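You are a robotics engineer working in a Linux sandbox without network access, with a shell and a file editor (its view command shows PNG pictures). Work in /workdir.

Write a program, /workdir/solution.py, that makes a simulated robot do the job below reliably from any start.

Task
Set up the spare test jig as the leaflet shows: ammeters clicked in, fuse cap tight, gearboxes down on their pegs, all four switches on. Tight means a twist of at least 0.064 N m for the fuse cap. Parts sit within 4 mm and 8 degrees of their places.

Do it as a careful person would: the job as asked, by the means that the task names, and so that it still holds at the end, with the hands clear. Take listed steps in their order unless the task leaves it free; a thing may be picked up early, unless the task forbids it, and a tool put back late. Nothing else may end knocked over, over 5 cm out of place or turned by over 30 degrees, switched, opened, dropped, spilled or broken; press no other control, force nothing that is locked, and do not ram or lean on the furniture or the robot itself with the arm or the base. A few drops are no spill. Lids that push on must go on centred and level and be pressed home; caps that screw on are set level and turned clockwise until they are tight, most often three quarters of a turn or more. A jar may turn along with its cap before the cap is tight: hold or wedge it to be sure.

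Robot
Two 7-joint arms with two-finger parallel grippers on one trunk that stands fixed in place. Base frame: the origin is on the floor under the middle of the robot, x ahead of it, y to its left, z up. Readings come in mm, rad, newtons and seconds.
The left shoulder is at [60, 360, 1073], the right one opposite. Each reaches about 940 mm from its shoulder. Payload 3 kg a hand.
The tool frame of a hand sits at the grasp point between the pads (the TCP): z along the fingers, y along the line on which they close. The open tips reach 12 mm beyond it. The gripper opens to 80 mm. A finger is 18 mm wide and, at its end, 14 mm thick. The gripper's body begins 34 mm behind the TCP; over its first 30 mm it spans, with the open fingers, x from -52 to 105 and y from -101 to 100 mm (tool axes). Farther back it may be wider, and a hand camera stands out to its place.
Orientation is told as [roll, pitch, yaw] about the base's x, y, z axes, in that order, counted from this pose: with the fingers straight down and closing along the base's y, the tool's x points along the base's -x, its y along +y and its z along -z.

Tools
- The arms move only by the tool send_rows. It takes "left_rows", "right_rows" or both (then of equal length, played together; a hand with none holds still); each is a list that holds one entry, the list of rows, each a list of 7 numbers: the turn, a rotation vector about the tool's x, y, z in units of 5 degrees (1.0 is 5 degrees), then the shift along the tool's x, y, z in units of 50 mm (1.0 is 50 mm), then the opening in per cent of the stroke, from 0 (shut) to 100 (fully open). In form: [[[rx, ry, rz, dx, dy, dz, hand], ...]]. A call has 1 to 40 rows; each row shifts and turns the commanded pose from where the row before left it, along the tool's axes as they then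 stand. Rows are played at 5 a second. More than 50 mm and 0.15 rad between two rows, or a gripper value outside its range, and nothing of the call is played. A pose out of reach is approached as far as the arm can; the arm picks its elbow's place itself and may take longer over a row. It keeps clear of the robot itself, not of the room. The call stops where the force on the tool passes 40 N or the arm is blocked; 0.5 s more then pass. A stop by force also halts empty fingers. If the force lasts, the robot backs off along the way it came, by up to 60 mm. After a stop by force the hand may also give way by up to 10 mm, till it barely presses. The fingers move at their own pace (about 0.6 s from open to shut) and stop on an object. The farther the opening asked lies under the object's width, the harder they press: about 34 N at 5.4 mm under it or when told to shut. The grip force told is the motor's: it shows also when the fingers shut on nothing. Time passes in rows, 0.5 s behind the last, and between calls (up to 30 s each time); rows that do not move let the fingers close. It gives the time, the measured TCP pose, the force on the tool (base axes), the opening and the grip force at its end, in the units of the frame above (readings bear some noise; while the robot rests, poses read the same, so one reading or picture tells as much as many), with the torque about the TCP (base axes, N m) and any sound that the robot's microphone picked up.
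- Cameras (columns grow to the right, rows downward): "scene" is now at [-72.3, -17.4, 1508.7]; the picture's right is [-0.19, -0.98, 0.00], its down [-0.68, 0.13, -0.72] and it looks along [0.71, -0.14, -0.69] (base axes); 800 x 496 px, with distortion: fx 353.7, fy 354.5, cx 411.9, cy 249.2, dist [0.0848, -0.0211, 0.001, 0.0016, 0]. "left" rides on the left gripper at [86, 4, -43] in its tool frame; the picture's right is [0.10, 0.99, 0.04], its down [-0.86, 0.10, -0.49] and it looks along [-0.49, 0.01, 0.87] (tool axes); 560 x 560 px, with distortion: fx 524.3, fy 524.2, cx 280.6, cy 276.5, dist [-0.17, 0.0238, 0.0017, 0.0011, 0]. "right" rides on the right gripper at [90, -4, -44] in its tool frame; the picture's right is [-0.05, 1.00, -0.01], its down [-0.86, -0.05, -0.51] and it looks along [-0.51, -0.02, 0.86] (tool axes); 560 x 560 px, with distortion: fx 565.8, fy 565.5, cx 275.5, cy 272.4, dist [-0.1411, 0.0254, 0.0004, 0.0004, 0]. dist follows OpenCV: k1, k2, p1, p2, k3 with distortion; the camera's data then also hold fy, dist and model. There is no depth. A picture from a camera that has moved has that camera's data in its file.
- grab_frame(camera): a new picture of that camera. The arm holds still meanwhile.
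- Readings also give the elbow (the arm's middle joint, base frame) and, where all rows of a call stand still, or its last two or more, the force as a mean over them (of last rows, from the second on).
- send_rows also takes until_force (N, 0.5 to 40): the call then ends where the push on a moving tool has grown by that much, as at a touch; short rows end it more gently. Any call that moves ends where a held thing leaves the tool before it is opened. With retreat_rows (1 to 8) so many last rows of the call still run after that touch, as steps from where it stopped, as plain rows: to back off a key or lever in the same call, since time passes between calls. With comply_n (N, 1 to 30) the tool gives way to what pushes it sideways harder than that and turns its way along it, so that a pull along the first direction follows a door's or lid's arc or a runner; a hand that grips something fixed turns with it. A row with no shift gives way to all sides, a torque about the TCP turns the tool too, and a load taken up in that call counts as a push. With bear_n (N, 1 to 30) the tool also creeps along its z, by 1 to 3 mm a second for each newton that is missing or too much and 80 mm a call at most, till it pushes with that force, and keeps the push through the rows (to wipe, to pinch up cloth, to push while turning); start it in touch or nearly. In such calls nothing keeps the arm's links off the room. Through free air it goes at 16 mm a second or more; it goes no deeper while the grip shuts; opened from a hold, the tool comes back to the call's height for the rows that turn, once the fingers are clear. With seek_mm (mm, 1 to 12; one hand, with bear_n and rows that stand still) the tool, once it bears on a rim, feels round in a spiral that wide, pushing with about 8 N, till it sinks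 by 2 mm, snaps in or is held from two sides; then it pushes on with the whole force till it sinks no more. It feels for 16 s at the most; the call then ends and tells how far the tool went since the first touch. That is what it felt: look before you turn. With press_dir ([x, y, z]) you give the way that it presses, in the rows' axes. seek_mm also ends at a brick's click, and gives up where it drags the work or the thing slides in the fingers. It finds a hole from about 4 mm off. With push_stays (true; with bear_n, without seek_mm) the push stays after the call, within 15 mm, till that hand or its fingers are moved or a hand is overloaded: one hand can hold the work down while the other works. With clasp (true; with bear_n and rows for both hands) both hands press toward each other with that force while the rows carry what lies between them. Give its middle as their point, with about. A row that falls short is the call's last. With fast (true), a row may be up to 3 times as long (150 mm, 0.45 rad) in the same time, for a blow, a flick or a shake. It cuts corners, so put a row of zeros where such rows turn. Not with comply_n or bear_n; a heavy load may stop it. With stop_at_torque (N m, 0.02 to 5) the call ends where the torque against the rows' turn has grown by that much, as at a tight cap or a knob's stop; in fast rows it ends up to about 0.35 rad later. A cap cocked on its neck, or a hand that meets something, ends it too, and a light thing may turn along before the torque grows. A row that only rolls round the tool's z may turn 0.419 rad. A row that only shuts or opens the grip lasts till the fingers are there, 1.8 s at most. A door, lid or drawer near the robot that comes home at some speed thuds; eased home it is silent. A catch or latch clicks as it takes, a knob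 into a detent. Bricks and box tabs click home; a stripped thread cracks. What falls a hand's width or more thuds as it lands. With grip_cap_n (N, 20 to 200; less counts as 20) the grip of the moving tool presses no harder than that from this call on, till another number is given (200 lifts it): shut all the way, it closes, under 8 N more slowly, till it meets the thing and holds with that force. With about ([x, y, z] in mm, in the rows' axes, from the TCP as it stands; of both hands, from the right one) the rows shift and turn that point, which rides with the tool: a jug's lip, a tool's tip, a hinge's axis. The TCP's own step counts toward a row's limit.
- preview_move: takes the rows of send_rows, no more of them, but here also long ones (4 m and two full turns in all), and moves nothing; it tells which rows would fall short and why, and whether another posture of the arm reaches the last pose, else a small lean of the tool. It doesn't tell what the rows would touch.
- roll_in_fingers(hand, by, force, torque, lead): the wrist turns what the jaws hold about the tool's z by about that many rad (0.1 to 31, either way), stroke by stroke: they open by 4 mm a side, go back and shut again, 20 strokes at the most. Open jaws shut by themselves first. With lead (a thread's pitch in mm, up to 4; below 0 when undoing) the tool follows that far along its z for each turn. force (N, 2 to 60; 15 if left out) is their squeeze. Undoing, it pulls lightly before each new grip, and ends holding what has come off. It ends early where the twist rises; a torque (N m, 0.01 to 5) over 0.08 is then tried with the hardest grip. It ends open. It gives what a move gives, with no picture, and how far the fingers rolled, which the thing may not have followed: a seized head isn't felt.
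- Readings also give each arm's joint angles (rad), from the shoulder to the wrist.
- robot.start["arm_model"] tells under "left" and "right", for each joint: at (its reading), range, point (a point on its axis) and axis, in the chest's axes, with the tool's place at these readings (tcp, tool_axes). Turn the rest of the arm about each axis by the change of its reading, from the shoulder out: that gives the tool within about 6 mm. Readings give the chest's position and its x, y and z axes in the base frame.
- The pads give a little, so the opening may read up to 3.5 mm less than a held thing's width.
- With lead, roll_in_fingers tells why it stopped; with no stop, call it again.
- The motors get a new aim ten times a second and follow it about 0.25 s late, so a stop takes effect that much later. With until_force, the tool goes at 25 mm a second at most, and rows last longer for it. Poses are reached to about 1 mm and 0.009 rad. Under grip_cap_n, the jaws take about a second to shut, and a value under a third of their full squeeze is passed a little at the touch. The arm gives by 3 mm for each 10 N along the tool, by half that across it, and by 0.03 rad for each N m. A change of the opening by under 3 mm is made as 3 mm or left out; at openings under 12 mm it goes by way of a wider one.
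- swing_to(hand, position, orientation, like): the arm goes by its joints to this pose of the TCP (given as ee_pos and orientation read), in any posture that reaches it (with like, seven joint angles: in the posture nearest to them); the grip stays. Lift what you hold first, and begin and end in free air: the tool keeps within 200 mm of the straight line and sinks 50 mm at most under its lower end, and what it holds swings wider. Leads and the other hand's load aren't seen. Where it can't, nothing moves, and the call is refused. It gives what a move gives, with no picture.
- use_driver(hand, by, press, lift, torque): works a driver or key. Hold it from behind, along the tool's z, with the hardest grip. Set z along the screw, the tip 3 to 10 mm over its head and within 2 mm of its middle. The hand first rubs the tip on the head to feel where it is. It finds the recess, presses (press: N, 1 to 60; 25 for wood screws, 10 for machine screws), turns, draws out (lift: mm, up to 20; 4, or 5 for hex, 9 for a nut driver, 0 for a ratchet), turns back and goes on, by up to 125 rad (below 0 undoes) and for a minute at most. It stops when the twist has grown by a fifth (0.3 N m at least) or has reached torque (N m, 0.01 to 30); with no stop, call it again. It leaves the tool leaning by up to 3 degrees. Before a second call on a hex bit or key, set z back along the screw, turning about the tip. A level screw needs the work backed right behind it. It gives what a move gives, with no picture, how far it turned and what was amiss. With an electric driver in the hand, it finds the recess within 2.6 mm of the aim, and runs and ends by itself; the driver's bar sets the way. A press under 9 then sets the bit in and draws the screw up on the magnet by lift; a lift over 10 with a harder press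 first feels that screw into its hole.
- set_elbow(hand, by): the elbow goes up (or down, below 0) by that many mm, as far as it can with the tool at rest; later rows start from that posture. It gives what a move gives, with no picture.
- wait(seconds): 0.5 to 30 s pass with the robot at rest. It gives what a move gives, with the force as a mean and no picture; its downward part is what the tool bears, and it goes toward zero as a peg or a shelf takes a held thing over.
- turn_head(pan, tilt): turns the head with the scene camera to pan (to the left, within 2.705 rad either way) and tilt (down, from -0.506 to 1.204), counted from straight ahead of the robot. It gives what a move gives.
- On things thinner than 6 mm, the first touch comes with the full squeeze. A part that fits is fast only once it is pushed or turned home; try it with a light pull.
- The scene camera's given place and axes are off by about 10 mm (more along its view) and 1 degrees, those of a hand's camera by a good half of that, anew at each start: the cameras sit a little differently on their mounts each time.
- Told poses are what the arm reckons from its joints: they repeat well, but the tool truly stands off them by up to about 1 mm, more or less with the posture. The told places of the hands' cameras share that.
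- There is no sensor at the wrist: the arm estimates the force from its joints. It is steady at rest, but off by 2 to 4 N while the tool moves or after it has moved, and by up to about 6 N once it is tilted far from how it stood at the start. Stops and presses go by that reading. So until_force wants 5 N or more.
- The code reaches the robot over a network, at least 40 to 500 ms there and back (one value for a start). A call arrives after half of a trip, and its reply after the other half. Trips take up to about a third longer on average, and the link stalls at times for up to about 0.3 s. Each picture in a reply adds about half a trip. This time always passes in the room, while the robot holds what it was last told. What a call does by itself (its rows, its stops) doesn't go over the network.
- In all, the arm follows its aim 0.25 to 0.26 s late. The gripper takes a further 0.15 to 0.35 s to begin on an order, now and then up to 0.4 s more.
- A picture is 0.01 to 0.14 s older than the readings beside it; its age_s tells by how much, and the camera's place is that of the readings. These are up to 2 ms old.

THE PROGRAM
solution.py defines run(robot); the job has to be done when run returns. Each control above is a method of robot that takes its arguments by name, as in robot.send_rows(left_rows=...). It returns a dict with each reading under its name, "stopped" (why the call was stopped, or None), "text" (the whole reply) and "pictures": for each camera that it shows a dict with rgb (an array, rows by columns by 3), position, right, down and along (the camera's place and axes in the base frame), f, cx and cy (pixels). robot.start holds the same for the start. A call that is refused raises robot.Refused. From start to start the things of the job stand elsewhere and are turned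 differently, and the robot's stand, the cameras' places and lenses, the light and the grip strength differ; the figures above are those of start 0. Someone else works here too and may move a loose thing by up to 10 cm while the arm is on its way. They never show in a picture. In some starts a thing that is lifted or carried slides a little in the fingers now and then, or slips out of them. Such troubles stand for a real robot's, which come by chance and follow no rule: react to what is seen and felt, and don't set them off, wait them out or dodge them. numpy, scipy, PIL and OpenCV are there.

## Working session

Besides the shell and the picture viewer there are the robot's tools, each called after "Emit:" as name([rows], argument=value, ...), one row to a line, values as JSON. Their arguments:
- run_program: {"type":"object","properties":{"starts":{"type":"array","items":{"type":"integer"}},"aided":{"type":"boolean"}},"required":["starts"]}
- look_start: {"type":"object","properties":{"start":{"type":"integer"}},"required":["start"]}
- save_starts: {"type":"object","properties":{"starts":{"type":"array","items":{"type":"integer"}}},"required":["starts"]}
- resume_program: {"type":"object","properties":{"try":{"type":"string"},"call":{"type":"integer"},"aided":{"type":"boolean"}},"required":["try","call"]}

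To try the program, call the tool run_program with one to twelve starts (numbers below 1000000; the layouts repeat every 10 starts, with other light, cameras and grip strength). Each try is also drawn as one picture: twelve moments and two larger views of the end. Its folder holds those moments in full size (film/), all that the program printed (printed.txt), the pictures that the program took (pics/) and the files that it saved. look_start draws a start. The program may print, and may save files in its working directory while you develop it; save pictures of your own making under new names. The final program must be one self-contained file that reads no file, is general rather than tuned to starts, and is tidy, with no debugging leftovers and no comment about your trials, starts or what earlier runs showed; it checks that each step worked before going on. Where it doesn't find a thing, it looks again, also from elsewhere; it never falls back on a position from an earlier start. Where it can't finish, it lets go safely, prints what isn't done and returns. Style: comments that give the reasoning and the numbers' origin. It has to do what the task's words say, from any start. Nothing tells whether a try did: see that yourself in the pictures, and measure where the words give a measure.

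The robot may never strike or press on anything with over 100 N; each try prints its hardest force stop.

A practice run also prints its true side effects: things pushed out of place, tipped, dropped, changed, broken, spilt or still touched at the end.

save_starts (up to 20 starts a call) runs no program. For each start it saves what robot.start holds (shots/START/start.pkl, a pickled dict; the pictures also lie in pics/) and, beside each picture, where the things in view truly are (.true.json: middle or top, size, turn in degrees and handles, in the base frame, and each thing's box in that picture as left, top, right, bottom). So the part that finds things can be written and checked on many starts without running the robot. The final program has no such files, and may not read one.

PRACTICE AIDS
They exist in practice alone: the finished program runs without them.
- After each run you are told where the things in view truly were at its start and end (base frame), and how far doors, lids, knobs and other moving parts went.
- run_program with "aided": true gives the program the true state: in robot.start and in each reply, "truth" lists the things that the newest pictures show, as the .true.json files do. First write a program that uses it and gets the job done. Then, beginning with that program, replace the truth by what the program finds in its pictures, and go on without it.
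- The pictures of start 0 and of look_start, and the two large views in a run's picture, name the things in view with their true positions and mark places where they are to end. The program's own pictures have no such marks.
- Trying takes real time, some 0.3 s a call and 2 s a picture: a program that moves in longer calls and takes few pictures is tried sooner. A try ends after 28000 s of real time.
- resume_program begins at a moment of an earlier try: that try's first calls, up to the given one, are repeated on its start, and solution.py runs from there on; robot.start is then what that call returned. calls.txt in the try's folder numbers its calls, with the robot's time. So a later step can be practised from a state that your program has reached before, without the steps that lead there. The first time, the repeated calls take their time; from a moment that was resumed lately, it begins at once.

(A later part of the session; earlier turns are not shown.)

```bash
cd /workdir && cat src/30_vision.py src/40_models.py src/45_jig.py
```

```text
# ---------------------------------------------------------------------------
# Seeing: pictures, shapes made of convex solids, and fitting the one to the other.
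# ---------------------------------------------------------------------------

# How surfaces look: brightness, yellowness and redness, all counted from the bench top's colour.
LOOKS = {"bench": (1, 0, 0), "black": (0.3, 0, 0), "slate": (0.75, -0.05, -0.05), "bezel": (1.05, 0, 0),
         "steel": (0.9, 0, 0), "white": (1.4, 0, 0.03), "beige": (1.05, 0.08, 0.08), "brass": (0.9, 0.6, 0.25),
         "yellow": (0.95, 0.7, 0.15), "orange": (0.8, 0.7, 0.42), "pink": (0.85, 0.2, 0.42),
         "wood": (0.8, 0.35, 0.33)}
MATERIALS = list(LOOKS)
LOOK_TABLE = np.array(list(LOOKS.values()), np.float32)


def ramp(x, low, high):
    """-1 at `low`, +1 at `high`."""
    return np.clip(2 * (x - low) / (high - low) - 1, -1, 1)


def sample(image, uv, outside=0.0):
    """The image's values at pixel positions of any shape."""
    flat = np.asarray(uv, np.float32).reshape(-1, 2)
    padded = np.resize(flat, (len(flat) // 1024 + 1, 1024, 2))
    got = cv2.remap(image, padded, None, cv2.INTER_LINEAR, borderValue=(outside,) * 4)
    return got.reshape((-1,) + image.shape[2:])[:len(flat)].reshape(np.shape(uv)[:-1] + image.shape[2:])


def told_pose(picture):
    return frame(picture["along"], picture["right"], picture["position"])


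class Camera:
    """What is learnt about one camera: how far it truly sits from its told pose, and its colour cast."""

    def __init__(self):
        self.correction = np.eye(4)
        self.bench_rgb = np.array([140.0, 140, 140])


class View:
    """One picture, freed of distortion. `hiders` are boxes that may stand in the line of sight."""

    def __init__(self, picture, camera, hiders=Boxes()):
        self.camera, self.told, self.hiders = camera, told_pose(picture), hiders
        self.focal = np.array([picture["f"], picture.get("fy", picture["f"])])
        self.centre = np.array([picture["cx"], picture["cy"]]) + 16
        height, width = picture["rgb"].shape[:2]
        self.size = np.array([width, height]) + 32
        K = np.array([[self.focal[0], 0, picture["cx"]], [0, self.focal[1], picture["cy"]], [0, 0, 1]])
        wider = K.copy()
        wider[:2, 2] = self.centre
        source = cv2.initUndistortRectifyMap(K, np.array(picture.get("dist", np.zeros(5)), float), None, wider,
                                             tuple(self.size.tolist()), cv2.CV_32FC2)[0]
        self.rgb = cv2.remap(np.ascontiguousarray(picture["rgb"], np.uint8), source, None, cv2.INTER_CUBIC,
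                             borderMode=cv2.BORDER_REPLICATE)
        self.valid = ((source > 2) & (source < [width - 3, height - 3])).all(2).astype(np.uint8)
        self.balance(camera.bench_rgb)

    def balance(self, bench_rgb):
        """Turn the colours into brightness, yellowness and redness against the bench top."""
        r, g, b = cv2.split(cv2.GaussianBlur(self.rgb / np.float32(bench_rgb), (0, 0), 0.8))
        level = np.maximum(np.maximum(r, g), b) + 0.08
        self.look = cv2.merge([(r + 2 * g + b) / 4, ((r + g) / 2 - b) / level, (r - g) / level])

    @property
    def pose(self):
        return self.told @ self.camera.correction

    @property
    def eye(self):
        return self.pose[:3, 3]

    def project(self, points):
        T = self.pose
        q = (points - T[:3, 3]) @ T[:3, :3]
        return q[..., :2] / np.maximum(q[..., 2:], 0.5) * self.focal + self.centre

    def rays(self, uv):
        xy = (np.asarray(uv) - self.centre) / self.focal
        return unit(np.concatenate([xy, np.ones_like(xy[..., :1])], -1) @ self.pose[:3, :3].T)

    def on_level(self, uv, z):
        rays = self.rays(uv)
        return self.eye + rays * (z - self.eye[2]) / np.minimum(rays[..., 2:], -0.02)

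    def sees(self, points, hiders=Boxes()):
        """Which points lie in the picture with no box in front of them."""
        seen = sample(self.valid, self.project(points)) > 0
        seen[seen] = ~(self.hiders + hiders).screen(self.eye, points[seen])
        return seen


def block(x0, x1, y0, y1, z0, z1, bevel=0.0):
    """Corners of a box with bevelled edges."""
    corners = np.stack(grid((x0, x1), (y0, y1), (z0, z1)), 1)
    inward = -np.sign(corners - corners.mean(0)) * bevel
    return np.concatenate([corners + inward * (1 - axis) for axis in np.eye(3)])


def round_bar(axis, centre, *rings, sides=14):
    """Corners of a turned solid along an axis; rings are (place on the axis, radius)."""
    angles = np.arange(sides) * 2 * np.pi / sides
    circle = np.stack([np.cos(angles), np.sin(angles)], 1)
    return np.concatenate([np.insert(centre + radius * circle, axis, place, 1) for place, radius in rings])


def slab(x0, x1, *outline):
    """Corners of an outline in the y-z plane, drawn out along x."""
    return np.array([(x, y, z) for x in (x0, x1) for y, z in outline], float)


class Shape:
    """A thing's look, as a list of (material, corners of a convex solid), against a backdrop."""

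    def __init__(self, solids, scale, spacing, backdrop="bench"):
        planes, edges, surface, self.first_plane = [], [], [], []
        self.solids = [(material, corners * scale) for material, corners in solids]
        self.material = np.array([MATERIALS.index(material) for material, _ in solids])
        self.backdrop = MATERIALS.index(backdrop)
        count = 0
        for number, (_, corners) in enumerate(self.solids):
            hull = ConvexHull(corners)
            _, first, face = np.unique(hull.equations.round(4) + 0.0, axis=0, return_index=True, return_inverse=True)
            face = face.ravel() + count
            self.first_plane.append(count)
            planes.append(hull.equations[first])
            count += len(first)
            i, k = np.nonzero(face[:, None] < face[hull.neighbors])
            edges.append(np.c_[corners[hull.simplices[i, (k + 1) % 3]], corners[hull.simplices[i, (k + 2) % 3]],
                               face[i], face[hull.neighbors[i, k]], np.full(len(i), number)])
            surface.append(np.c_[corners[hull.simplices].reshape(-1, 9), face, np.full(len(face), number)])
        self.planes, self.triangles, edges = np.concatenate(planes), np.concatenate(surface), np.concatenate(edges)
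        # Points along every edge, each standing for a piece of its length.
        along = edges[:, 3:6] - edges[:, :3]
        pieces = np.ceil(norm(along, axis=1) / spacing).astype(int)
        which = np.repeat(np.arange(len(edges)), pieces)
        share = (np.arange(len(which)) - (np.cumsum(pieces) - pieces)[which] + 0.5) / pieces[which]
        self.points = edges[which, :3] + share[:, None] * along[which]
        self.directions = unit(along[which])
        self.weights = norm(along[which], axis=1) / pieces[which] / spacing
        self.faces, self.solid = edges[which, 6:8].astype(int), edges[which, 8].astype(int)

    def cast(self, eye, points):
        """For rays from the eye through the points: where each enters each solid (1 = at the point)."""
        slope = np.float32(points - eye) @ np.float32(self.planes[:, :3].T)
        reach = np.float32(-(self.planes[:, :3] @ eye + self.planes[:, 3])) / (slope + np.float32(1e-9))
        enter = np.maximum.reduceat(np.where(slope < 0, reach, 0), self.first_plane, 1)
        leave = np.minimum.reduceat(np.where(slope < 0, np.inf, reach), self.first_plane, 1)
        return np.where(enter < leave, enter, np.inf)

    def outline(self, eye):
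        """The edge points at which, seen from the eye, one material ends and another begins.

        Gives their numbers, their outward directions and the step in look from outside to inside.
        """
        facing = (self.planes[:, :3] @ eye + self.planes[:, 3] > 0)[self.faces]
        index = np.nonzero(facing[:, 0] != facing[:, 1])[0]
        rays = self.points[index] - eye
        outward = unit(np.cross(rays, self.directions[index]))
        outward *= np.sign((outward * self.planes[self.faces[index], :3].sum(1)).sum(1))[:, None]
        hits = self.cast(eye, self.points[index] + 0.4 * outward)
        hits[np.arange(len(index)), self.solid[index]] = np.inf
        nearest = hits.min(1)
        inside = self.material[self.solid[index]]
        behind = np.where(np.isfinite(nearest), self.material[hits.argmin(1)], self.backdrop)
        keep = ((nearest - 1) * norm(rays, axis=1) > -1.5) & (inside != behind)
        return index[keep], outward[keep], (LOOK_TABLE[inside] - LOOK_TABLE[behind])[keep]

    def skin(self, area):
        """Points spread over the outer surface, about one to each `area`: place, normal, material."""
        corners = self.triangles[:, :9].reshape(-1, 3, 3)
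        sizes = norm(np.cross(corners[:, 1] - corners[:, 0], corners[:, 2] - corners[:, 0]), axis=1) / 2
        which = np.searchsorted(np.cumsum(sizes), np.arange(area / 2, sizes.sum(), area))
        points = (np.random.default_rng(0).dirichlet([1, 1, 1], len(which))[:, :, None] * corners[which]).sum(1)
        face, solid = self.triangles[which, 9:].astype(int).T
        normals = self.planes[face, :3]
        heights = (points + 0.05 * normals) @ self.planes[:, :3].T + self.planes[:, 3]
        free = np.maximum.reduceat(heights, self.first_plane, 1).min(1) > 0
        return points[free], normals[free], self.material[solid[free]]


class Edges:
    """A shape's outline at pose T, matched to the edges that a view shows within `reach` mm of it."""

    def __init__(self, shape, T, view, reach, hiders=Boxes()):
        self.view = view
        eye = apply(inverse(T), view.eye)
        index, outward, step = shape.outline(eye)
        seen = view.sees(apply(T, shape.points[index]), hiders)
        self.index, outward, step = index[seen], outward[seen], step[seen]
        self.points = shape.points[self.index]
        uv = view.project(apply(T, self.points))
        self.normals = unit(view.project(apply(T, self.points + 0.5 * outward)) - uv)
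        self.mm_per_px = norm(self.points - eye, axis=1) / view.focal[0]
        limits = np.maximum(reach / self.mm_per_px, 2.5)
        widest = int(min(limits.max(initial=3), 45)) + 2
        offsets = np.arange(-widest, widest + 1)
        line = uv[:, None] + offsets[:, None] * self.normals[:, None]
        sideways = 1.5 * self.normals[:, None, ::-1] * [1, -1]
        profile = sum(sample(view.look, line + k * sideways, np.nan) for k in (-1, 0, 1)) / 3
        fall = np.nan_to_num(profile[:, :-2] - profile[:, 2:]) / 2
        # Where the two sides differ clearly, only a step the right way round counts.
        clear = norm(step, axis=1) > 0.2
        strength = np.where(clear[:, None], (fall * unit(step)[:, None]).sum(2), norm(fall, axis=2))
        middle, offsets = strength[:, 1:-1], offsets[2:-2]
        peak = (middle >= strength[:, :-2]) & (middle > strength[:, 2:]) & (abs(offsets) <= limits[:, None])
        merit = np.where(peak, np.sqrt(np.clip(middle, 0, 0.15)) * np.exp(-0.6 * (offsets / limits[:, None]) ** 2), 0)
        best, rows = merit.argmax(1), np.arange(len(uv))
        before, top, after = (strength[rows, best + k] for k in range(3))
        self.offsets = offsets[best] + np.clip(0.5 * (after - before) / (2 * top - before - after + 1e-9), -0.5, 0.5)
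        self.found = uv + self.offsets[:, None] * self.normals
        self.sure = np.where(merit[rows, best] > 0, np.clip((top - 0.012) / 0.025, 0, 1), 0)
        self.worth = shape.weights[self.index] * np.where(clear, 1, 0.4)

    def misses(self, uv):
        """How far (mm) projected outline points lie from their edges."""
        return ((uv - self.found) * self.normals).sum(1) * self.mm_per_px


def agreement(matches, tolerance):
    """The share of the expected outline that lies on a real edge, and that outline's size."""
    worth = sum(m.worth.sum() for m in matches)
    hit = sum((m.worth * m.sure * (abs(m.offsets) < np.maximum(tolerance / m.mm_per_px, 1.2))).sum() for m in matches)
    return hit / max(worth, 1e-6), worth


def trust(T, mm, degrees):
    """A prior for fit_pose: the pose is believed to about so many mm and degrees."""
    return T, np.diag(np.repeat([mm, np.radians(degrees)], 3) ** -2.0)


def fit_pose(shape, T, views, reaches, hiders=Boxes(), prior=None):
    """Pull a pose onto the edges in the views, in rounds of shrinking reach (mm).

    prior is (pose, 6 x 6 weights on the step away from it). Gives the pose and the last matches.
    """
    matches = []
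    for reach in reaches:
        matches = [Edges(shape, T, view, reach, hiders) for view in views]
        for _ in range(3):
            normal, pull = np.diag([0.05] * 3 + [30.0] * 3), np.zeros(6)
            for m in matches:
                to_camera = inverse(m.view.pose) @ T
                q = apply(to_camera, m.points)
                misses = m.misses(m.view.project(apply(T, m.points)))
                n = m.normals * m.view.focal / q[:, 2:] * m.mm_per_px[:, None]
                slope = np.c_[n, -(n * q[:, :2]).sum(1) / q[:, 2]] @ to_camera[:3, :3]
                J = np.c_[slope, np.cross(m.points, slope)]
                weight = m.worth * m.sure / (1 + (misses / (0.3 * reach)) ** 2)
                normal += J.T @ (J * weight[:, None])
                pull -= J.T @ (weight * misses)
            if prior:
                away = inverse(prior[0]) @ T
                normal += prior[1]
                pull -= prior[1] @ np.r_[away[:3, 3], rotation_vector(away)]
            T = nudged(T, np.linalg.solve(normal, pull))
    return T, matches


# ---------------------------------------------------------------------------
# The things of the job. Their measures were taken from calibrated pictures. All are in
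# hundredths of the distance between two bays (about 1 mm); that scale is measured anew.
# Jig axes: x along the bays to the right, y from the switches to the back, z up from the bench.
# Each part's axes are those it has when it is in its place.
# ---------------------------------------------------------------------------

BAYS = (-150, -50, 50, 150)
DECK, PLATE_TOP, SOCKET_TOP, NECK_TOP = 44.9, 52.8, 62.4, 69.2
SOCKET_Y, PIN_X, PEGS_Y = 204.4, 9.5, (101.9, 134.9)
NECK = (231.8, 11.0)
SWITCH_PIVOT = np.array([-12.0, -0.4, 53])  # from the middle of its bay; the lever leans 16 degrees either way
HOLDER_GROOVES = (-84.5, 15.5)


def jig_solids():
    solids = [("beige", block(-200.3, 200.3, -29.1, 232, 0, DECK - 0.2, 2)),
              ("white", block(-195.1, 195.1, -20.5, 230.3, DECK - 0.2, DECK)),
              ("slate", block(200, 261.9, -20.9, 43.4, 0, DECK, 2)),
              ("black", round_bar(2, NECK, (DECK, 9.45), (NECK_TOP, 9.45)))]
    for x in BAYS:
        solids += [("slate", block(x - 34.6, x + 34.1, 27.4, 150.7, DECK, PLATE_TOP, 1)),
                   ("slate", block(x + 4.2, x + 29.8, 29.3, 42.4, PLATE_TOP, 128.1, 1.5)),
                   ("black", block(x - 29.8, x + 29.8, 192.6, 216.3, DECK, SOCKET_TOP))]
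        solids += [("white", round_bar(2, (x, y), (PLATE_TOP, 6.1), (101.3, 6.1), (105.4, 3.5))) for y in PEGS_Y]
        solids += [("brass", round_bar(2, (x + dx, SOCKET_Y), (SOCKET_TOP, 4.2), (SOCKET_TOP + 0.2, 4.2)))
                   for dx in (-PIN_X, PIN_X)]
    return solids


def jig_spans():
    """The case, its lugs, the fuse block and neck; per bay plate, post, wires, socket, switch, pegs."""
    spans = [(-200.3, 200.3, -29, 232, 0, DECK), (-220, 220, 90, 114, 0, 5), (200, 262, -21, 43.4, 0, DECK),
             (NECK[0] - 9, NECK[0] + 9, NECK[1] - 9, NECK[1] + 9, DECK, NECK_TOP)]
    for x in BAYS:
        spans += [(x - 34.6, x + 34.1, 27, 151, DECK, PLATE_TOP), (x + 4, x + 30, 29, 42.5, PLATE_TOP, 128),
                  (x + 14, x + 21, 42, 82, 117, 119), (x - 30, x + 30, 192.6, 216.3, DECK, SOCKET_TOP),
                  (x - 18, x - 6, -9, 9, DECK, 76)]
        spans += [(x - 6, x + 6, y - 6, y + 6, PLATE_TOP, 105) for y in PEGS_Y]
    return spans


def lever_solids():
    """A switch's lever, upright on its pivot."""
    return [("steel", round_bar(2, (0, 0), (4, 1.9), (20, 2.9), (22.3, 1.5), sides=8))]


def ammeter_solids():
    """Case, bezel, dial and pins; the origin lies between the pins' roots."""
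    return [("black", block(-29.7, 29.7, -2.5, 13.4, 0.3, 54.5, 1.9)),
            ("bezel", block(-32, 32, -14.6, -1.5, 0, 58.2, 1.4)),
            ("white", block(-30.2, 30.2, -14.7, -14.6, 22.2, 56.3))] + [
        ("brass", round_bar(2, (x, 0), (0.3, 2), (-12.2, 2), (-13.7, 1.1), sides=8)) for x in (-PIN_X, PIN_X)]


def cap_solids():
    """Knob, threaded stem and fuse; the origin is the middle of the knob's underside."""
    return [("black", round_bar(2, (0, 0), (0, 10.35), (14.7, 10.35))),
            ("black", round_bar(2, (0, 0), (-7.9, 5.4), (0, 5.4))),
            ("steel", round_bar(2, (0, 0), (-22.3, 2.4), (-7.9, 2.4), sides=8))]


def gearbox_solids():
    """Foot, housing, two top blocks, wheel cover, motor cover, motor, gears, crank and screw lugs."""
    housing = [(-8.4, 4.8), (-24.6, 10.7), (-45.3, 15.5), (-53.2, 32.2), (-54.4, 45.3), (-43.5, 58.2),
               (-29.5, 71.6), (-9.9, 74.3), (40.3, 62), (54.2, 57.4), (50.1, 35.7)]
    lugs = [(-50, 35.7), (-43.5, 60.1), (-21.3, 70), (-2.5, 72.1), (45.6, 63.7), (49.5, 39.6), (-35.5, 13.1),
            (-16.6, 7.7)]
    return [("yellow", block(-13.1, 13.1, -8.3, 46.6, 0, 35)), ("yellow", slab(-9.7, 9.7, *housing)),
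            ("yellow", block(-13.2, 13.2, 8.3, 23, 66, 78)), ("yellow", block(-8.6, 8.6, 37.5, 44.8, 62, 70.5)),
            ("yellow", round_bar(0, (-23.5, 39.1), (0, 24.7), (-12.7, 24.7), (-15.9, 18.2))),
            ("yellow", block(8, 22.6, -27.9, -18.1, 48.1, 64.5)),
            ("steel", round_bar(1, (17.3, 58.7), (-18.1, 5.4), (-8, 5.4), sides=10)),
            ("orange", round_bar(0, (18.5, 55.6), (-13.2, 15), (-9.7, 15))),
            ("orange", round_bar(0, (36, 48.7), (9.7, 12.7), (13.1, 12.7))),
            ("pink", round_bar(0, (3.5, 60.1), (16.4, 8.5), (19.4, 8.5), sides=10)),
            ("pink", block(9.7, 16, -6.5, 11.5, 66.1, 69.7))] + [
        ("yellow", round_bar(0, lug, (-13.1, 4.3), (13.1, 4.3), sides=8)) for lug in lugs]


def holder_spans():
    """The wooden meter holder: board, the tube for the cap, and two pairs of rails."""
    return [(-85, 85, -125, 125, 0, 6), (-43, -21, 84, 106, 6, 30)] + [
        (-81, 81, groove + side - 5, groove + side + 5, 6, 21) for groove in HOLDER_GROOVES for side in (-9, 9)]

# ---------------------------------------------------------------------------
# Finding the jig, which also serves to calibrate the cameras.
# ---------------------------------------------------------------------------

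USUAL_BENCH_HEIGHT = 740.0  # only a first guess for the search; the true height is fitted


class Jig:
    def __init__(self, T, scale):
        self.T, self.scale = T, scale
        self.shape = Shape(jig_solids(), scale, 4.0)
        self.boxes = Boxes.spanning(jig_spans(), scale).at(T)
        self.bench = T[2, 3]
        self.bearing = np.degrees(np.arctan2(T[1, 1], T[0, 1]))  # of the look from its front to its back

    def at(self, x, y, z):
        """The pose with the jig's axes at a place given in model measures."""
        return self.T @ shift(self.scale * np.array([x, y, z], float))

    def point(self, x, y, z):
        """A place given in mm along the jig's axes."""
        return apply(self.T, [x, y, z])

    def covers(self, points):
        x, y, _ = np.moveaxis(apply(inverse(self.T), points), -1, 0) / self.scale
        return (x > -200) & (x < np.where(y < 44, 262, 200)) & (y > -29) & (y < 232)

    def floor_under(self, point):
        return self.bench + DECK * self.scale * self.covers(point)

    def fall_risk(self, points):
        """How bad a fall from these places would be; 1 for a low carry over the middle of the bench.

        A part may bounce as far as it has fallen: off the front edge, or behind the jig and out of reach.
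        """
        _, y, z = np.moveaxis(apply(inverse(self.T), points), -1, 0)
        return (z / 150) ** 2 * (1 + ((y - 100) / 90) ** 2) + np.exp(np.minimum(-y / 30, 4))


def spot_jig(view):
    """Match the jig's plan (white deck, grey plates, black sockets) against a view laid flat."""
    cell = 4.0
    level = USUAL_BENCH_HEIGHT + PLATE_TOP
    xs, ys = np.arange(200, 1300, cell), np.arange(-1000, 1000, cell)
    ground = np.stack(np.broadcast_arrays(xs[:, None], ys, level), -1)
    flat = sample(view.look[..., 0], view.project(ground), 1.0)
    offsets = np.stack(np.meshgrid(*[np.arange(-72, 73) * cell] * 2, indexing="ij"), -1)
    best = (-1, None, None)
    for yaw, scale in zip(*grid(np.arange(-126, -53, 3), np.arange(0.88, 1.17, 0.035))):
        axes = turn(EZ, yaw)
        x, y = np.moveaxis(offsets @ axes[:2, :2] / scale + [0, 105], -1, 0)
        from_bay = abs(x % 100 - 50)
        inside = (abs(x) < 196) & (y > -24) & (y < 232)
        plan = 1.0 - 0.5 * ((from_bay < 34) & (y > 24) & (y < 150)) - 0.9 * ((from_bay < 30) & (y > 186) & (y < 224))
        plan = cv2.GaussianBlur(np.float32(plan), (0, 0), 0.8)
        match = np.nan_to_num(cv2.matchTemplate(flat, plan, cv2.TM_CCOEFF_NORMED, mask=np.uint8(inside)), posinf=0)
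        match[match > 1] = 0
        i, j = np.unravel_index(match.argmax(), match.shape)
        if match[i, j] > best[0]:
            middle = shift([xs[i + 72], ys[j + 72], USUAL_BENCH_HEIGHT])
            best = (match[i, j], middle @ axes @ shift([0, -105 * scale, 0]), scale)
    return Jig(*best[1:]) if best[0] > 0.45 else None


def slide_onto(jig, view, reach):
    """The level shift of the jig under which its light and dark surfaces best match the view."""
    points, normals, material = jig.shape.skin(90)
    eye = apply(inverse(jig.T), view.eye)
    seen = (((eye - points) * normals).sum(1) > 0) & (points[:, 2] > DECK * jig.scale - 1)
    seen[seen] = jig.shape.cast(eye, points[seen]).min(1) > 0.999
    seen &= view.sees(apply(jig.T, points))
    points, expected = apply(jig.T, points[seen]), LOOK_TABLE[material[seen], 0]
    if len(points) < 100:
        return points[:0], np.zeros(3)
    steps = np.arange(-reach, reach + 1, 3)
    shifts = np.stack(grid(steps, steps, [0]), 1)
    found = sample(view.look[..., 0], view.project(points + shifts[:, None]), np.nan)
    found = np.nan_to_num(found - np.nanmean(found, 1, keepdims=True))
    return points, shifts[(unit(found) @ (expected - expected.mean())).argmax()]


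def calibrate(jig, views, rough=False):
    """Fit the jig's place, turn and scale together with the cameras' corrections.

    Also gives the share of the jig's edges that each view then bears out.
    """
    cameras = list({id(view.camera): view.camera for view in views}.values())
    # A camera is said to be off by some mm and tenths of a degree.
    usual_error = np.tile([8.0, 8, 8, 0.015, 0.015, 0.015], len(cameras))

    def solve(misses, softness):
        first = np.concatenate([np.r_[c.correction[:3, 3], rotation_vector(c.correction)] for c in cameras])

        def placed(x):
            for camera, step in zip(cameras, (x[5:] * usual_error).reshape(-1, 6)):
                camera.correction = nudged(np.eye(4), step)
            return jig.T @ shift(x[:3]) @ turn(EZ, x[3] / 4), 1 + x[4] / 200

        fit = least_squares(lambda x: np.r_[misses(*placed(x)), softness * x[5:], x[:5] / 100],
                            np.r_[np.zeros(5), first / usual_error], loss="cauchy", f_scale=softness, max_nfev=15)
        T, growth = placed(fit.x)
        return Jig(T, jig.scale * growth)

    for reach in (42, 18) if rough else ():
        slid = [(view, *slide_onto(jig, view, reach)) for view in views]
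        pairs = [(view, apply(inverse(jig.T), points[::40]), view.project(points[::40] + step))
                 for view, points, step in slid]
        jig = solve(lambda T, growth: np.concatenate(
            [(view.project(apply(T, points * growth)) - uv).ravel() for view, points, uv in pairs]), 8)
    for reach in (8, 6, 4, 3, 2, 1.2) if rough else (3, 2.5, 2, 2, 1.5, 1.2):
        matches = [Edges(jig.shape, jig.T, view, reach) for view in views]
        jig = solve(lambda T, growth: np.concatenate(
            [np.sqrt(m.worth * m.sure) * m.misses(m.view.project(apply(T, m.points * growth)))
             / np.maximum(m.mm_per_px / 0.6, 1) for m in matches]), 0.3 * reach)
    return jig, [agreement([m], 0.8)[0] for m in matches]


def bench_colour(jig, views):
    """The bench top's colour in these views: the commonest one beside the jig."""
    x, y, z = grid(np.r_[-560:-220:8, 280:580:8], np.arange(-20, 420, 8), [0])
    spots = apply(jig.T, np.c_[x, y, z])
    colours = np.concatenate([sample(view.rgb, view.project(spots[view.sees(spots, jig.boxes)])) for view in views])
    logs = np.log(colours + 1.0)
    if len(logs) < 200:
        return None
    traits = np.c_[logs[:, 1] / 0.2, (logs[:, 0] - logs[:, 2]) / 0.06]
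    tries = traits[::len(traits) // 200]
    alike = norm(tries[:, None] - traits, axis=2) < 1
    return np.median(colours[alike[(alike.sum(1) * np.exp(0.2 * tries[:, 0])).argmax()]], 0)
```

```bash
cd /workdir && cat src/46_finding.py; cat build.sh
```

```text
# ---------------------------------------------------------------------------
# Finding the other things: first where on the bench, then how they lie.
# ---------------------------------------------------------------------------

def darkness(look):
    return np.minimum(ramp(look[..., 0], 0.8, 0.45), ramp(look[..., 1], 0.3, 0.12))


def yellowness(look):
    return ramp(look[..., 1], 0.1, 0.3)


class Plan:
    """The bench from above, in the jig's axes, as the views together show it at one height."""

    CELL = 4.0
    XS, YS = np.arange(-600, 620, CELL), np.arange(-140, 480, CELL)

    def __init__(self, jig, views, height, hiders):
        self.jig, self.views = jig, views
        self.places = np.stack(grid(self.XS, self.YS, [0]), 1)
        self.spots = apply(jig.T, self.places + height * EZ)
        self.seen = [np.nonzero(view.sees(self.spots, hiders))[0] for view in views]

    def hide(self, boxes):
        self.seen = [seen[~boxes.screen(view.eye, self.spots[seen])] for view, seen in zip(self.views, self.seen)]

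    def map(self, picture_of, unseen=0.0):
        """The mean, over the views that see a spot, of a picture made from each view."""
        total, count = np.full(len(self.spots), 0.2 * unseen), np.full(len(self.spots), 0.2)
        for view, seen in zip(self.views, self.seen):
            total[seen] += sample(picture_of(view), view.project(self.spots[seen]))
            count[seen] += 1
        return np.float32(total / count).reshape(len(self.XS), -1)

    def best_place(self, evidence, pattern, yaws):
        """Where a pattern, given as weights over its own x and y, gathers the most evidence."""
        offsets = np.stack(np.meshgrid(*[np.arange(-66, 67) * self.CELL] * 2, indexing="ij"), -1)
        best = (-np.inf, None)
        for axes in turn(EZ, yaws):
            weights = np.float32(pattern(*np.moveaxis(offsets @ axes[:2, :2], -1, 0)))
            gathered = cv2.filter2D(evidence, -1, weights, borderType=cv2.BORDER_CONSTANT).ravel()
            if gathered.max() > best[0]:
                best = (gathered.max(), self.jig.T @ shift(self.places[gathered.argmax()]) @ axes)
        return best


def fit_on_bench(solids, scale, T, views, reaches, hiders):
    """fit_pose for a thing that stands flat on the bench."""
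    T, matches = fit_pose(Shape(solids, scale, 6.0), T, views, reaches, hiders, (T, np.diag([0, 0, 1e4, 1e9, 1e9, 0])))
    return T, agreement(matches, 2)[0]


def find_leaflet(plan, hiders):
    """Boxes round the leaflet, a white board that leans back by 30 degrees; found by its foot."""
    rise = cv2.Sobel(plan.map(lambda view: view.look[..., 0], 1.0), -1, 1, 0) / 8
    evidence = np.float32(ramp(rise, -0.01, 0.05) * (plan.YS > 255 * plan.jig.scale))
    half, (_, T) = max(((half, plan.best_place(evidence, lambda x, y: (abs(x) < half) * np.exp(-(y / 3) ** 2),
                                               np.arange(-16, 16.1, 1))) for half in (195, 210, 225)),
                       key=lambda found: found[1][0])
    fits = [(fit_on_bench([("white", slab(-w, w, (0, 2), (2, 2), (0.7 * w + 2, 1.22 * w), (0.7 * w, 1.22 * w)))],
                          1, T, plan.views, (16, 8, 4), hiders), w) for w in half + np.array([-10, -5, 0, 5, 10])]
    (T, share), w = max(fits, key=lambda fit: fit[0][1])
    boxes = (Boxes.spanning([(-w - 3, w + 3, 0, 30, 0, 1.45 * w)]).at(T @ turn(EX, -30))
             + Boxes.spanning([(-w, w, 60, 200, 0, 100)]).at(T))
    return boxes if share > 0.25 else None


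def find_holder(plan, hiders):
    """Boxes round the meter holder: a wooden board, with dark grooves that tell its way round."""
    scale = plan.jig.scale
    wood = plan.map(lambda view: np.minimum(yellowness(view.look), ramp(view.look[..., 2], 0.06, 0.2)))
    _, T = plan.best_place(wood, lambda x, y: (abs(x) < 85 * scale) & (abs(y) < 125 * scale), np.arange(-90, 90, 3))
    T, share = fit_on_bench([("wood", block(*holder_spans()[0]))], scale, T, plan.views, (8, 4, 2), hiders)

    def groove_brightness(T):
        grooves = apply(T, scale * np.stack(grid(np.arange(-80, 81, 5), HOLDER_GROOVES, [21]), 1))
        return np.median(np.concatenate([sample(view.look[..., 0], view.project(grooves[view.sees(grooves, hiders)]))
                                         for view in plan.views] + [[1]]))

    T = min((T, T @ turn(EZ, 180)), key=groove_brightness)
    return Boxes.spanning(holder_spans(), scale).at(T) if share > 0.25 else Boxes()


def find_tray(plan):
    """A box round the black gearbox tray: about 145 x 245 mm, with its ribs 14 mm high."""
    black = plan.map(lambda view: np.maximum(darkness(view.look), np.minimum(yellowness(view.look), 0)))
    gathered, T = plan.best_place(black, lambda x, y: (abs(x) < 72) & (abs(y) < 122), np.arange(-90, 90, 3))
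    return Boxes.spanning([(-76, 76, -132, 132, 0, 6)]).at(T) if gathered > 300 else Boxes()


class Sketches:
    """How a shape looks from all round: per direction, pairs of probes on either side of its outline.

    They rate thousands of poses at once, and from farther off than the edges can.
    """

    PAIRS = 56

    def __init__(self, shape, centre, size):
        rng = np.random.default_rng(0)
        z, around = np.linspace(-0.996, 0.996, 240), np.arange(240) * np.pi * (3 - np.sqrt(5))
        self.directions = np.c_[np.sqrt(1 - z * z) * np.cos(around), np.sqrt(1 - z * z) * np.sin(around), z]
        self.centre = centre
        probes, looks = [], []
        for eye in centre + 400 * self.directions:
            index, outward, _ = shape.outline(eye)
            lengths = np.cumsum(shape.weights[index])
            pick = np.searchsorted(lengths, (np.arange(self.PAIRS) + 0.5) / self.PAIRS * lengths[-1])
            inner, outer = (0.2 * size + 1) * rng.uniform(0.15, 1, (2, self.PAIRS, 1))
            for _ in range(4):  # an inner probe that falls off a thin piece moves back toward the outline
                pairs = shape.points[index[pick]] + outward[pick] * [-inner, outer]
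                hits = shape.cast(eye, pairs.reshape(-1, 3))
                material = np.where(np.isfinite(hits.min(1)), shape.material[hits.argmin(1)], shape.backdrop).reshape(2, -1)
                inner[material[0] != shape.material[shape.solid[index[pick]]]] /= 2.5
            probes.append(pairs.reshape(-1, 3))
            looks.append(LOOK_TABLE[material])
        self.probes, looks = np.float32(probes), np.array(looks)
        self.inside, steps = looks[:, 0], looks[:, 0] - looks[:, 1]
        self.steps, self.clear = np.float32(unit(steps)), norm(steps, axis=2) > 0.2

    def rate(self, poses, views):
        """1 for a pose at which every view shows the right colours and steps; 0 or less for none."""
        total = 0
        for view in views:
            k = ((apply(inverse(poses), view.eye) - self.centre) @ self.directions.T).argmax(1)
            M = np.float32(inverse(view.pose) @ poses)
            q = self.probes[k] @ np.swapaxes(M[:, :3, :3], 1, 2) + M[:, None, :3, 3]
            look = sample(view.look, q[..., :2] / q[..., 2:] * np.float32(view.focal) + np.float32(view.centre), np.nan)
            inside, step = look[:, :self.PAIRS], look[:, :self.PAIRS] - look[:, self.PAIRS:]
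            contrast = np.where(self.clear[k], np.clip(np.einsum("npc,npc->np", step, self.steps[k]) / 0.15, -1, 1),
                                np.minimum(abs(step) @ np.float32([4, 4, 4]), 0.6))
            colour = np.clip(1.6 - abs(inside - self.inside[k]) @ np.float32([1.6, 2, 2]), -1, 1)
            total += np.nan_to_num(0.65 * contrast + 0.35 * colour).mean(1)
        return total / len(views)


def best_views(views, place, size, hiders, count=4):
    """The views that show the most of a place's surroundings, from sides as unlike as can be."""
    spots = place + size * np.stack(grid((-1, 0, 1), (-1, 0, 1), (0, 0.5)), 1)
    merits = np.array([view.sees(spots, hiders).mean() - norm(view.eye - place) / 3000 for view in views])
    sights, chosen = np.array([view.eye - place for view in views]), []
    usable = merits > max(0.2, merits.max() - 0.4)
    while usable.any() and len(chosen) < count:
        k = np.where(usable, merits, -np.inf).argmax()
        chosen.append(views[k])
        usable[k] = False
        merits -= 0.25 * np.maximum(1 - angle_between(sights, sights[k]) / 40, 0)
    return chosen


def settle(kind, T, views, hiders, prior=None):
    """The pose pulled onto the edges, and how sure it is: the mean of the edges' and the sketches' verdicts."""
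    T, matches = fit_pose(kind.shape, T, views, (5, 3, 2, 1.2), hiders, prior)
    return T, (agreement(matches, 0.9)[0] + kind.sketches.rate(T[None], views)[0]) / 2


def narrow_in(kind, poses, views, hiders, doubt, finalists=4):
    """From many guesses to the best pose, by random trials that narrow in. doubt(poses) is taken off their rating."""
    for width, keep in zip((1, 0.7, 0.5, 0.35, 0.2, 0), finalists + np.array([44, 32, 20, 12, 6, 0])):
        rating, leaders = kind.sketches.rate(poses, views) - doubt(poses), []
        if width == 0.5 and rating.max() < 0.2:
            return poses[0], 0
        while len(leaders) < keep and np.isfinite(rating.max()):
            leaders.append(poses[rating.argmax()])
            rating[kind.difference(poses, leaders[-1]) < 0.25 * kind.size] = -np.inf
        steps = kind.rng.normal(size=(len(leaders), 800 // keep, 6)) * width * np.repeat([0.12 * kind.size, 0.14], 3)
        steps[:, 0] = 0
        poses = nudged(np.array(leaders)[:, None] @ shift(kind.centre), steps).reshape(-1, 4, 4) @ shift(-kind.centre)

    def best_of(fits):
        return max(fits, key=lambda fit: fit[1] - doubt(fit[0][None])[0])

    best = best_of([settle(kind, T, views, hiders) for T in leaders])
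    T, sure = best_of([best] + [settle(kind, best[0] @ twin, views, hiders) for twin in kind.twins])
    return T, sure - doubt(T[None])[0]


def search_pose(kind, place, views, floor, known, thorough=False):
    """How a part of this kind lies near a place, on or above the floor and outside the known boxes.

    A quick search tries the usual ways to lie. A middling find is made the middle of a thorough
    one, which also tries any way that a part may come to lie after a fall.
    """
    rng, count = kind.rng, 20000 if thorough else 3000
    tilts = pose(rotation(rng.normal(size=(count, 3)) * rng.choice([0.03, 0.3, 0.6] + [2, 2] * thorough, (count, 1))))
    poses = tilts @ turn(EZ, rng.uniform(0, 360, count)) @ rng.choice(kind.rests, count) @ shift(-kind.centre)
    poses[:, :2, 3] += place[:2] + rng.normal(size=(count, 2)) * kind.size * 0.25
    poses[:, 2, 3] += floor - kind.lowest(poses) + rng.choice([0, 0, 3, 6, 6, 12, 18, 26], count)
    neighbours = known.near(place, 2 * kind.size)

    def doubt(poses):
        overlap = np.maximum(floor - kind.lowest(poses), -kind.boxes.at(poses).gap(neighbours, 0))
        return np.clip(overlap - 4, 0, 20) / min(1.4 * kind.size, 50)

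    fit = narrow_in(kind, poses, views, known, doubt, 10 if thorough else 4)
    if not thorough and kind.sure_enough - 0.17 < fit[1] < 0.8:
        between = (place + apply(fit[0], kind.centre)) / 2
        return max(fit, search_pose(kind, between, views, floor, known, True), key=lambda fit: fit[1])
    return fit


def find_parts(kind, wanted, jig, views, known, lookalike, floor):
    """Poses of up to `wanted` parts, and the near misses, each with how far it fell short.

    `known` are boxes round all else, `lookalike` those of a thing of the parts' colour.
    """
    plan = Plan(jig, views, floor + kind.level * kind.scale, known)
    pictures = {view: kind.evidence(view) for view in views}
    ruled_out = lookalike.grown([6, 6, 60]).screen(jig.point(0, 0, 1e6), plan.spots) | (plan.places[:, 1] < -72)
    ceiling = np.float32(np.where(ruled_out, -0.1, 1)).reshape(len(plan.XS), -1)
    found, misses, untried = [], [], jig.covers(plan.spots) == (floor > 0)
    for _ in range(4 * wanted + 8):
        patch = cv2.GaussianBlur(np.minimum(plan.map(pictures.get, -0.3), ceiling), (0, 0), 0.3 * kind.size / plan.CELL)
        # A patch counts less where it runs on to two opposite sides, as a shadow along an edge does.
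        steps = np.round(apply(turn(EZ, np.arange(0, 180, 15)), 1.5 * kind.size / plan.CELL * EX)[:, :2]).astype(int)
        runs_on = np.max([np.roll(patch, step, (0, 1)) + np.roll(patch, -step, (0, 1)) for step in steps], 0) / 2
        merit = np.where(untried, (patch - 0.8 * runs_on).ravel(), 0)
        if len(found) == wanted or merit.max() < 0.25:
            break
        place = plan.spots[merit.argmax()]
        untried &= norm(plan.spots - place, axis=1) > 0.6 * kind.size
        chosen = best_views(views, place, 0.7 * kind.size, known)
        T, sure = search_pose(kind, place, chosen, jig.bench + floor, known) if len(chosen) > 1 else (None, 0)
        note("  seed", kind.name, plan.places[merit.argmax()][:2], merit.max(), sure)  #DEV
        lack = kind.sure_enough - sure - np.clip(merit.max() - 0.7, -0.2, 0.3) / 4
        if lack < 0:
            found.append(T)
            known += kind.boxes.at(T)
            plan.hide(kind.boxes.at(T).grown(2))
        elif lack < 0.15:
            misses.append((lack, T))
    return found, misses


def comb(kind, board, views, floor, known):
    """A list with the part's pose on a board of its own colour, where no patch gives it away; or an empty one."""
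    xs, ys = (np.linspace(-half, half, int(2.5 * half / kind.size) + 1) for half in board.halves[0, :2] - kind.size / 3)
    best = (None, kind.sure_enough)
    for place in apply(board.poses[0], np.stack(grid(xs, ys, [kind.level]), 1)):
        chosen = best_views(views, place, 0.7 * kind.size, known)
        if len(chosen) > 1:
            best = max(best, search_pose(kind, place, chosen, floor, known), key=lambda fit: fit[1])
            note("  comb", place, best[1])  #DEV
    return [] if best[0] is None else [best[0]]

#!/bin/bash
# ./build.sh [extra.py]: dev build.  ./build.sh final: strips the #DEV lines.
cd /workdir
cat src/[0-9]*.py dev/devlib.py > dev/sol.py
if [ "$1" = final ]; then cat src/[0-9]*.py | grep -v '#DEV$' | sed -e :a -e '/^\n*$/{$d;N;ba' -e '}' > solution.py; else cat dev/sol.py "$@" > solution.py; fi
python -m py_compile solution.py; rm -rf __pycache__
```

```bash
cd /workdir && cat src/47_kinds.py
```

```text
# ---------------------------------------------------------------------------
# The three kinds of part: how each lies, is held and is seated.
# ---------------------------------------------------------------------------

class Grasps:
    """Tool poses in a part's axes, with the part's width there and a cost for a poor hold.

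    `entries` are the poses at which the fingers shut; a part that lies askew between them then
    turns flat to the pads, which gives `poses`.
    """

    def __init__(self, poses, widths, costs, openings=None, entries=None):
        self.poses, self.widths, self.costs = poses, widths, costs
        self.openings = np.minimum(widths + 10, STROKE) if openings is None else openings
        self.entries = poses if entries is None else entries

    def __len__(self):
        return len(self.poses)

    def __getitem__(self, index):
        return Grasps(*(field[index] for field in (self.poses, self.widths, self.costs, self.openings, self.entries)))

    def spun(self, spins):
        grasps = self[np.tile(np.arange(len(self)), len(spins))]
        grasps.poses = grasps.entries = np.repeat(spins, len(self), 0) @ grasps.poses
        return grasps


class Kind:
    """What the subclasses give, in model measures:

    spans: boxes round the part.  level: the height at which it shows best from above.
    rests: its usual ways to lie.  stands: the ways to put it down.
    twin_turns: turns under which it looks much the same.  lookalike: the board's material that hides it best.
    holds: rows of closing axis, width, grasp point and cost; each is taken from all round that axis.
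    skews: how far askew (degrees about the tool's x and z) a makeshift grasp may be.
    least_cover: the least area of it that each pad must meet.  push_line: x and y of its pins' middle.
    hover: how high over its seat it clears the jig.
    sure_enough: the rating from which a fit is believed; chance fits to shadows stay under it.
    """

    spins = np.eye(4)[None]  # turns that leave the part as it is
    passable = True  # big enough for two hands at once
    roll = 0  # how far (mm) it may roll when it is let go

    def __init__(self, scale):
        self.scale, self.rng = scale, np.random.default_rng(0)
        self.shape = Shape(self.solids(), scale, 2.5)
        self.boxes = Boxes.spanning(self.spans, scale)
        corners = np.concatenate([corners for _, corners in self.shape.solids])
        self.hull = corners[ConvexHull(corners).vertices]
        self.centre = (corners.min(0) + corners.max(0)) / 2
        self.size = np.ptp(corners, axis=0).max() / 2
        self.marks = np.stack(grid(*zip(corners.min(0), corners.max(0))), 1)
        self.twins = [turn(axis, degrees, np.multiply(about, scale)) for axis, degrees, about in self.twin_turns]
        self.sketches = Sketches(self.shape, self.centre, self.size)
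        self.skin = Shape([("black", block(*span)) for span in self.spans], scale, 50).skin(self.size ** 2 / 130)
        self.grasps = self.all_grasps()

    @cached_property
    def camouflaged(self):
        """The same kind as it looks on the board of its own colour."""
        kind = copy(self)
        kind.shape = Shape(self.solids(), self.scale, 2.5, self.lookalike)
        kind.sketches = Sketches(kind.shape, self.centre, self.size)
        return kind

    def all_grasps(self):
        angles, rolls = grid(np.arange(0, 360, 10), (0, 180))
        poses = [shift(np.multiply(point, self.scale)) @ turn(axis, angles) @ frame(np.roll(axis, 1), np.roll(axis, 2))
                 @ turn(EZ, rolls) for axis, _, point, _ in self.holds]
        widths, costs = (np.repeat([hold[k] for hold in self.holds], len(angles)) for k in (1, 3))
        grasps = Grasps(np.concatenate(poses), widths * self.scale, costs)
        camera = CAMERA_CASE.at(USUAL_MOUNT).grown(4)
        room = (HAND_BODY + camera).at(grasps.poses).gap(self.boxes) - 2
        for back in (0, 15, 30):
            room = np.minimum(room, finger_boxes(grasps.openings).at(grasps.poses @ shift(-back * EZ)).gap(self.boxes))
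        return grasps[room > 1]

    def makeshifts(self, T, tightness):
        """Grasps for a part at T that lies in a tight or far place: askew, with the tips only, barely open.

        They grow out of the neat ones by rounds of random changes, in which the best of each lives on.
        tightness(tool poses, openings) is the cost for a lack of room round the hand.
        """
        neat = self.grasps.spun(self.spins)
        stems = self.rng.choice(np.nonzero((T @ neat.poses)[:, 2, 2] < -0.3)[0], 9000)
        # A change is a slide along the tool's axes, a turn about them, and an opening beyond the width.
        skew_x, skew_z = np.radians(self.skews)
        low, high = np.array([(-6, 6), (-10, 10), (-14, 2), (-skew_x, skew_x), (-0.1, 0.1), (-skew_z, skew_z), (2, 26)]).T
        changes = self.rng.uniform(low, high, (len(stems), 7))
        changes[:, [1, 3, 5, 6]] *= self.rng.uniform(0.2, 1, (len(stems), 1))

        def cost_of(stems, changes):
            grasps, flaws = self.changed(neat[stems], changes)
            return grasps.costs + 4 * flaws + 3 * (flaws > 0) + tightness(T @ grasps.entries, grasps.openings)

        stems, changes = evolve(self.rng, stems, changes, low, high, cost_of)
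        grasps, flaws = self.changed(neat[stems], changes)
        return grasps[flaws == 0]

    def changed(self, neat, changes):
        """Changed grasps, and by how much (about mm) each falls short of being usable on this part."""
        poses = nudged(neat.poses, changes[:, :6] * [1, 0, 1, 0, 1, 0])
        entries = nudged(poses, changes[:, :6] * [0, 1, 0, 1, 0, 1])
        openings = np.minimum(neat.widths + changes[:, 6], STROKE)
        clearance = finger_boxes(openings).at(entries).gap(self.boxes, 5)
        cover = np.minimum(self.cover(poses, entries, neat.widths), self.cover(poses, poses, neat.widths))
        costs = (neat.costs + 1 + 5 * ((changes[:, [3, 5]] / np.radians(self.skews)) ** 2).sum(1)
                 + 8 * self.least_cover / (cover + 0.2 * self.least_cover) + 4 / np.maximum(clearance, 1))
        flaws = [1.7 - clearance, 1 - finger_boxes(openings, TIP_TRACK).at(entries).gap(self.boxes, 1), 4 - 4 * cover / self.least_cover,
                 3 - HAND_BODY.at(entries).gap(self.boxes, 3), -2 - finger_boxes(neat.widths).at(poses).gap(self.boxes, 0)]
        return Grasps(poses, neat.widths, costs, openings, entries), np.maximum(flaws, 0).sum(0)

    def cover(self, poses, entries, widths):
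        """The area of the part's faces that the poorer of the two pads meets as the fingers shut."""
        spots = apply(inverse(poses) @ entries, PAD_SPOTS)
        closing = (inverse(poses) @ entries)[:, None, :3, 1]
        areas = []
        for side in (1, -1):
            met = spots + closing * (side * (widths[:, None, None] / 2 - 1.6) - spots[..., 1:2]) / closing[..., 1:2]
            areas.append(self.boxes.contain(apply(poses, met)).mean(1) * PAD_AREA)
        return np.minimum(*areas)

    def ways_down(self, grasps):
        """Ways to put the part on a floor at z = 0: how it then lies, and by grasp the tool's pose and a cost.

        Where the hand has no room at a proper stand, the part is let go tilted, or just over the floor.
        """
        angles = np.array([0, 15, -15, 30, -30, 50, -50, 75, -75])
        tilts = np.r_[turn(EX, angles), turn(EY, angles)]
        stands = (self.stands[:, None] @ self.spins).reshape(-1, 4, 4)
        released = (tilts[:, None] @ stands).reshape(-1, 4, 4)
        released[:, 2, 3] -= self.lowest(released)
        tools = released[:, None] @ grasps.poses
        drops = np.maximum(2 - np.minimum(finger_boxes(grasps.openings).lowest(tools), USUAL_BODY.lowest(tools) - 6), 0)
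        tools[..., 2, 3] += drops
        costs = (np.repeat(np.tile(angles, 2), len(stands))[:, None] ** 2 / 150 + drops + drops ** 2 / 4
                 + np.maximum(angle_between(tools[..., :3, 2], -EZ) - 30, 0) ** 2 / 100)
        return np.tile(released[:len(stands)], (len(tilts), 1, 1)), tools, costs

    def awkwardness(self, grasps):
        """A push into the seat twists the part in the fingers the more, the farther they are off its line."""
        return norm(grasps.poses[:, :2, 3] - np.multiply(self.push_line, self.scale), axis=1) / 6

    def lowest(self, T):
        return (T[..., 2, :3] @ self.hull.T).min(-1) + T[..., 2, 3]

    def difference(self, A, B):
        """How far (mm) the part's corners lie apart between two poses, on average."""
        return norm(apply(A, self.marks) - apply(B, self.marks), axis=-1).mean(-1)


class Ammeter(Kind):
    name, solids, level, sure_enough = "ammeter", staticmethod(ammeter_solids), 26, 0.57
    spans = [(-32, 32, -14.6, 13.4, 0, 58.2), (-11.5, 11.5, -2, 2, -13.7, 0)]
    rests, stands, lookalike = turn(EX, [90, 90, 90, -90, -90, 0]), turn(EX, [90, -90]), "black"
    twin_turns = [(EY, degrees, (0, 0, 28)) for degrees in (90, 180, 270)]
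    holds = ([(EX, 64, (0, y, z), abs(y) / 12) for y in (-14, -6, -0.5, 5, 12) for z in (11, 22, 34, 46)]
             + [(EY, 28, (x, -0.6, z), 0.3 + abs(x) / 30) for x in (-20, 0, 20) for z in (11, 28, 44, 52)]
             + [(EZ, 58.2, (x, y, 29.1), 1) for x in (-23, 23) for y in (-6, 5)]
             + [(EZ, 58.2, (x, y, 29.1), 2) for x in (-20, 0, 20) for y in (-15.5, 15.5)])
    skews, least_cover, push_line, hover = (22, 20), 35, (0, 0), 18

    @staticmethod
    def seats(jig):
        return [jig.at(x, SOCKET_Y, SOCKET_TOP + 0.7) for x in BAYS]

    @staticmethod
    def evidence(view):
        """Black from behind; from the front colourless and full of print."""
        bright = view.look[..., 0]
        busy = cv2.blur(np.minimum(abs(bright - cv2.blur(bright, (7, 7))), 0.05), (21, 21))
        return np.maximum(darkness(view.look), np.minimum(ramp(busy, 0.008, 0.024), -yellowness(view.look)))


class Cap(Kind):
    name, solids, level, sure_enough = "fuse cap", staticmethod(cap_solids), 14, 0.64
    spans = [(-10.3, 10.3, -2, 2, 0, 14.7), (-2, 2, -10.3, 10.3, 0, 14.7), (-8, 8, -8, 8, 0, 14.6),
             (-5, 5, -5, 5, -7.9, 0), (-2.4, 2.4, -2.4, 2.4, -22.3, -7.9)]
    rests, stands, lookalike = turn(EX, [90, 90, 70, 180]), turn(EX, [90]), "black"
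    twin_turns = [(axis, degrees, (0, 0, 7)) for axis in (EX, EY) for degrees in (90, -90)] + [(EX, 180, (0, 0, 7))]
    holds = ([(EX, 20.7, (0, y, z), cost + abs(z - 9) / 6) for y, cost in ((0, 0), (4.5, 0.5), (7, 1.5))
              for z in (-2.5, 3, 9, 15)]
             + [(EZ, 37, (0, y, -3.8), 2) for y in (0, 4)])
    spins = turn(EZ, np.arange(0, 360, 10))
    skews, least_cover, push_line, hover, passable, roll = (25, 30), 17, (0, 0), 26, False, 35

    def __init__(self, scale):
        super().__init__(scale)
        self.marks *= EZ  # it is round: only its axis counts

    @staticmethod
    def seats(jig):
        return [jig.at(*NECK, NECK_TOP + 4.8)]  # on the thread's start; two turns take it 3 deeper

    @staticmethod
    def evidence(view):
        return darkness(view.look)


class Gearbox(Kind):
    name, solids, level, sure_enough = "gearbox", staticmethod(gearbox_solids), 45, 0.5
    spans = [(-13.1, 13.1, -8.3, 47, 0, 35), (-14, 14, -8.3, 54.2, 35, 66), (-13.6, 13.6, -26, 34, 66, 76),
             (-13.6, 13.6, 34, 50, 66, 73.2), (-17.4, 12, -26, -8.3, 2, 66), (-17.4, 12, -38, -26, 7.2, 71.6),
             (-17.4, 12, -54.4, -38, 15, 63), (12, 22.6, -28.7, -6.5, 50.5, 66.5), (14, 21.8, -6.5, 11.8, 51.5, 69.7)]
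    rests, stands, lookalike = turn(EY, [0, 0, 0, 0, 90, -90]), turn(EY, [0, 0, -90]), "wood"
    twin_turns = [(EZ, 180, (0, 0, 0))]
    holds = ([(EX, 28, (0, y, z), cost) for y, z, cost in ((27, 54, 0), (27, 61, 0.3), (38, 48, 0.7), (40, 58, 1))]
             + [(EX, 26.2, (0, y, z), 0.5) for y, z in ((34, 24), (32, 13), (8, 13))]
             + [(EX, 29.4, (-2.7, y, z), 3) for y, z in ((-42, 50), (-41, 38), (-34, 28))]
             + [(EX, 27.2, (0, -17, 79), 3)]
             + [(EZ, 64.4, (x, -37, 39.4), 5) for x in (-8, 8)]
             + [(EZ, 73.2, (x, 47, 36.6), 4) for x in (-8, 8)]
             + [(EZ, 16, (28, -18.5, 58.5), 5), (EY, 40.5, (28.5, -8.4, 58.5), 6)])
    skews, least_cover, push_line, hover = (38, 40), 60, (0, 16), 40

    @staticmethod
    def seats(jig):
        return [jig.at(x, PEGS_Y[0] + 0.6, 70.2) for x in BAYS]

    @staticmethod
    def evidence(view):
        return yellowness(view.look)


class Part:
    def __init__(self, kind, T):
        self.kind, self.T = kind, T
        self.seat = None  # the number of its seat, once it is in
        self.failed_tools = []  # tool poses at which picking it up didn't work
        self.tries = 0  # how often it has been fetched
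        self.handlings = 0  # handovers and tries at a seat since it last lay on the bench

    def grudge(self, tools):
        """A cost for tool poses like those that failed, so that the next try differs."""
        return sum(10 * np.maximum(1 - distance / 30 - angle / 60, 0)
                   for distance, angle in (apart(tools, failed) for failed in self.failed_tools))

    @property
    def middle(self):
        return apply(self.T, self.kind.centre)
```

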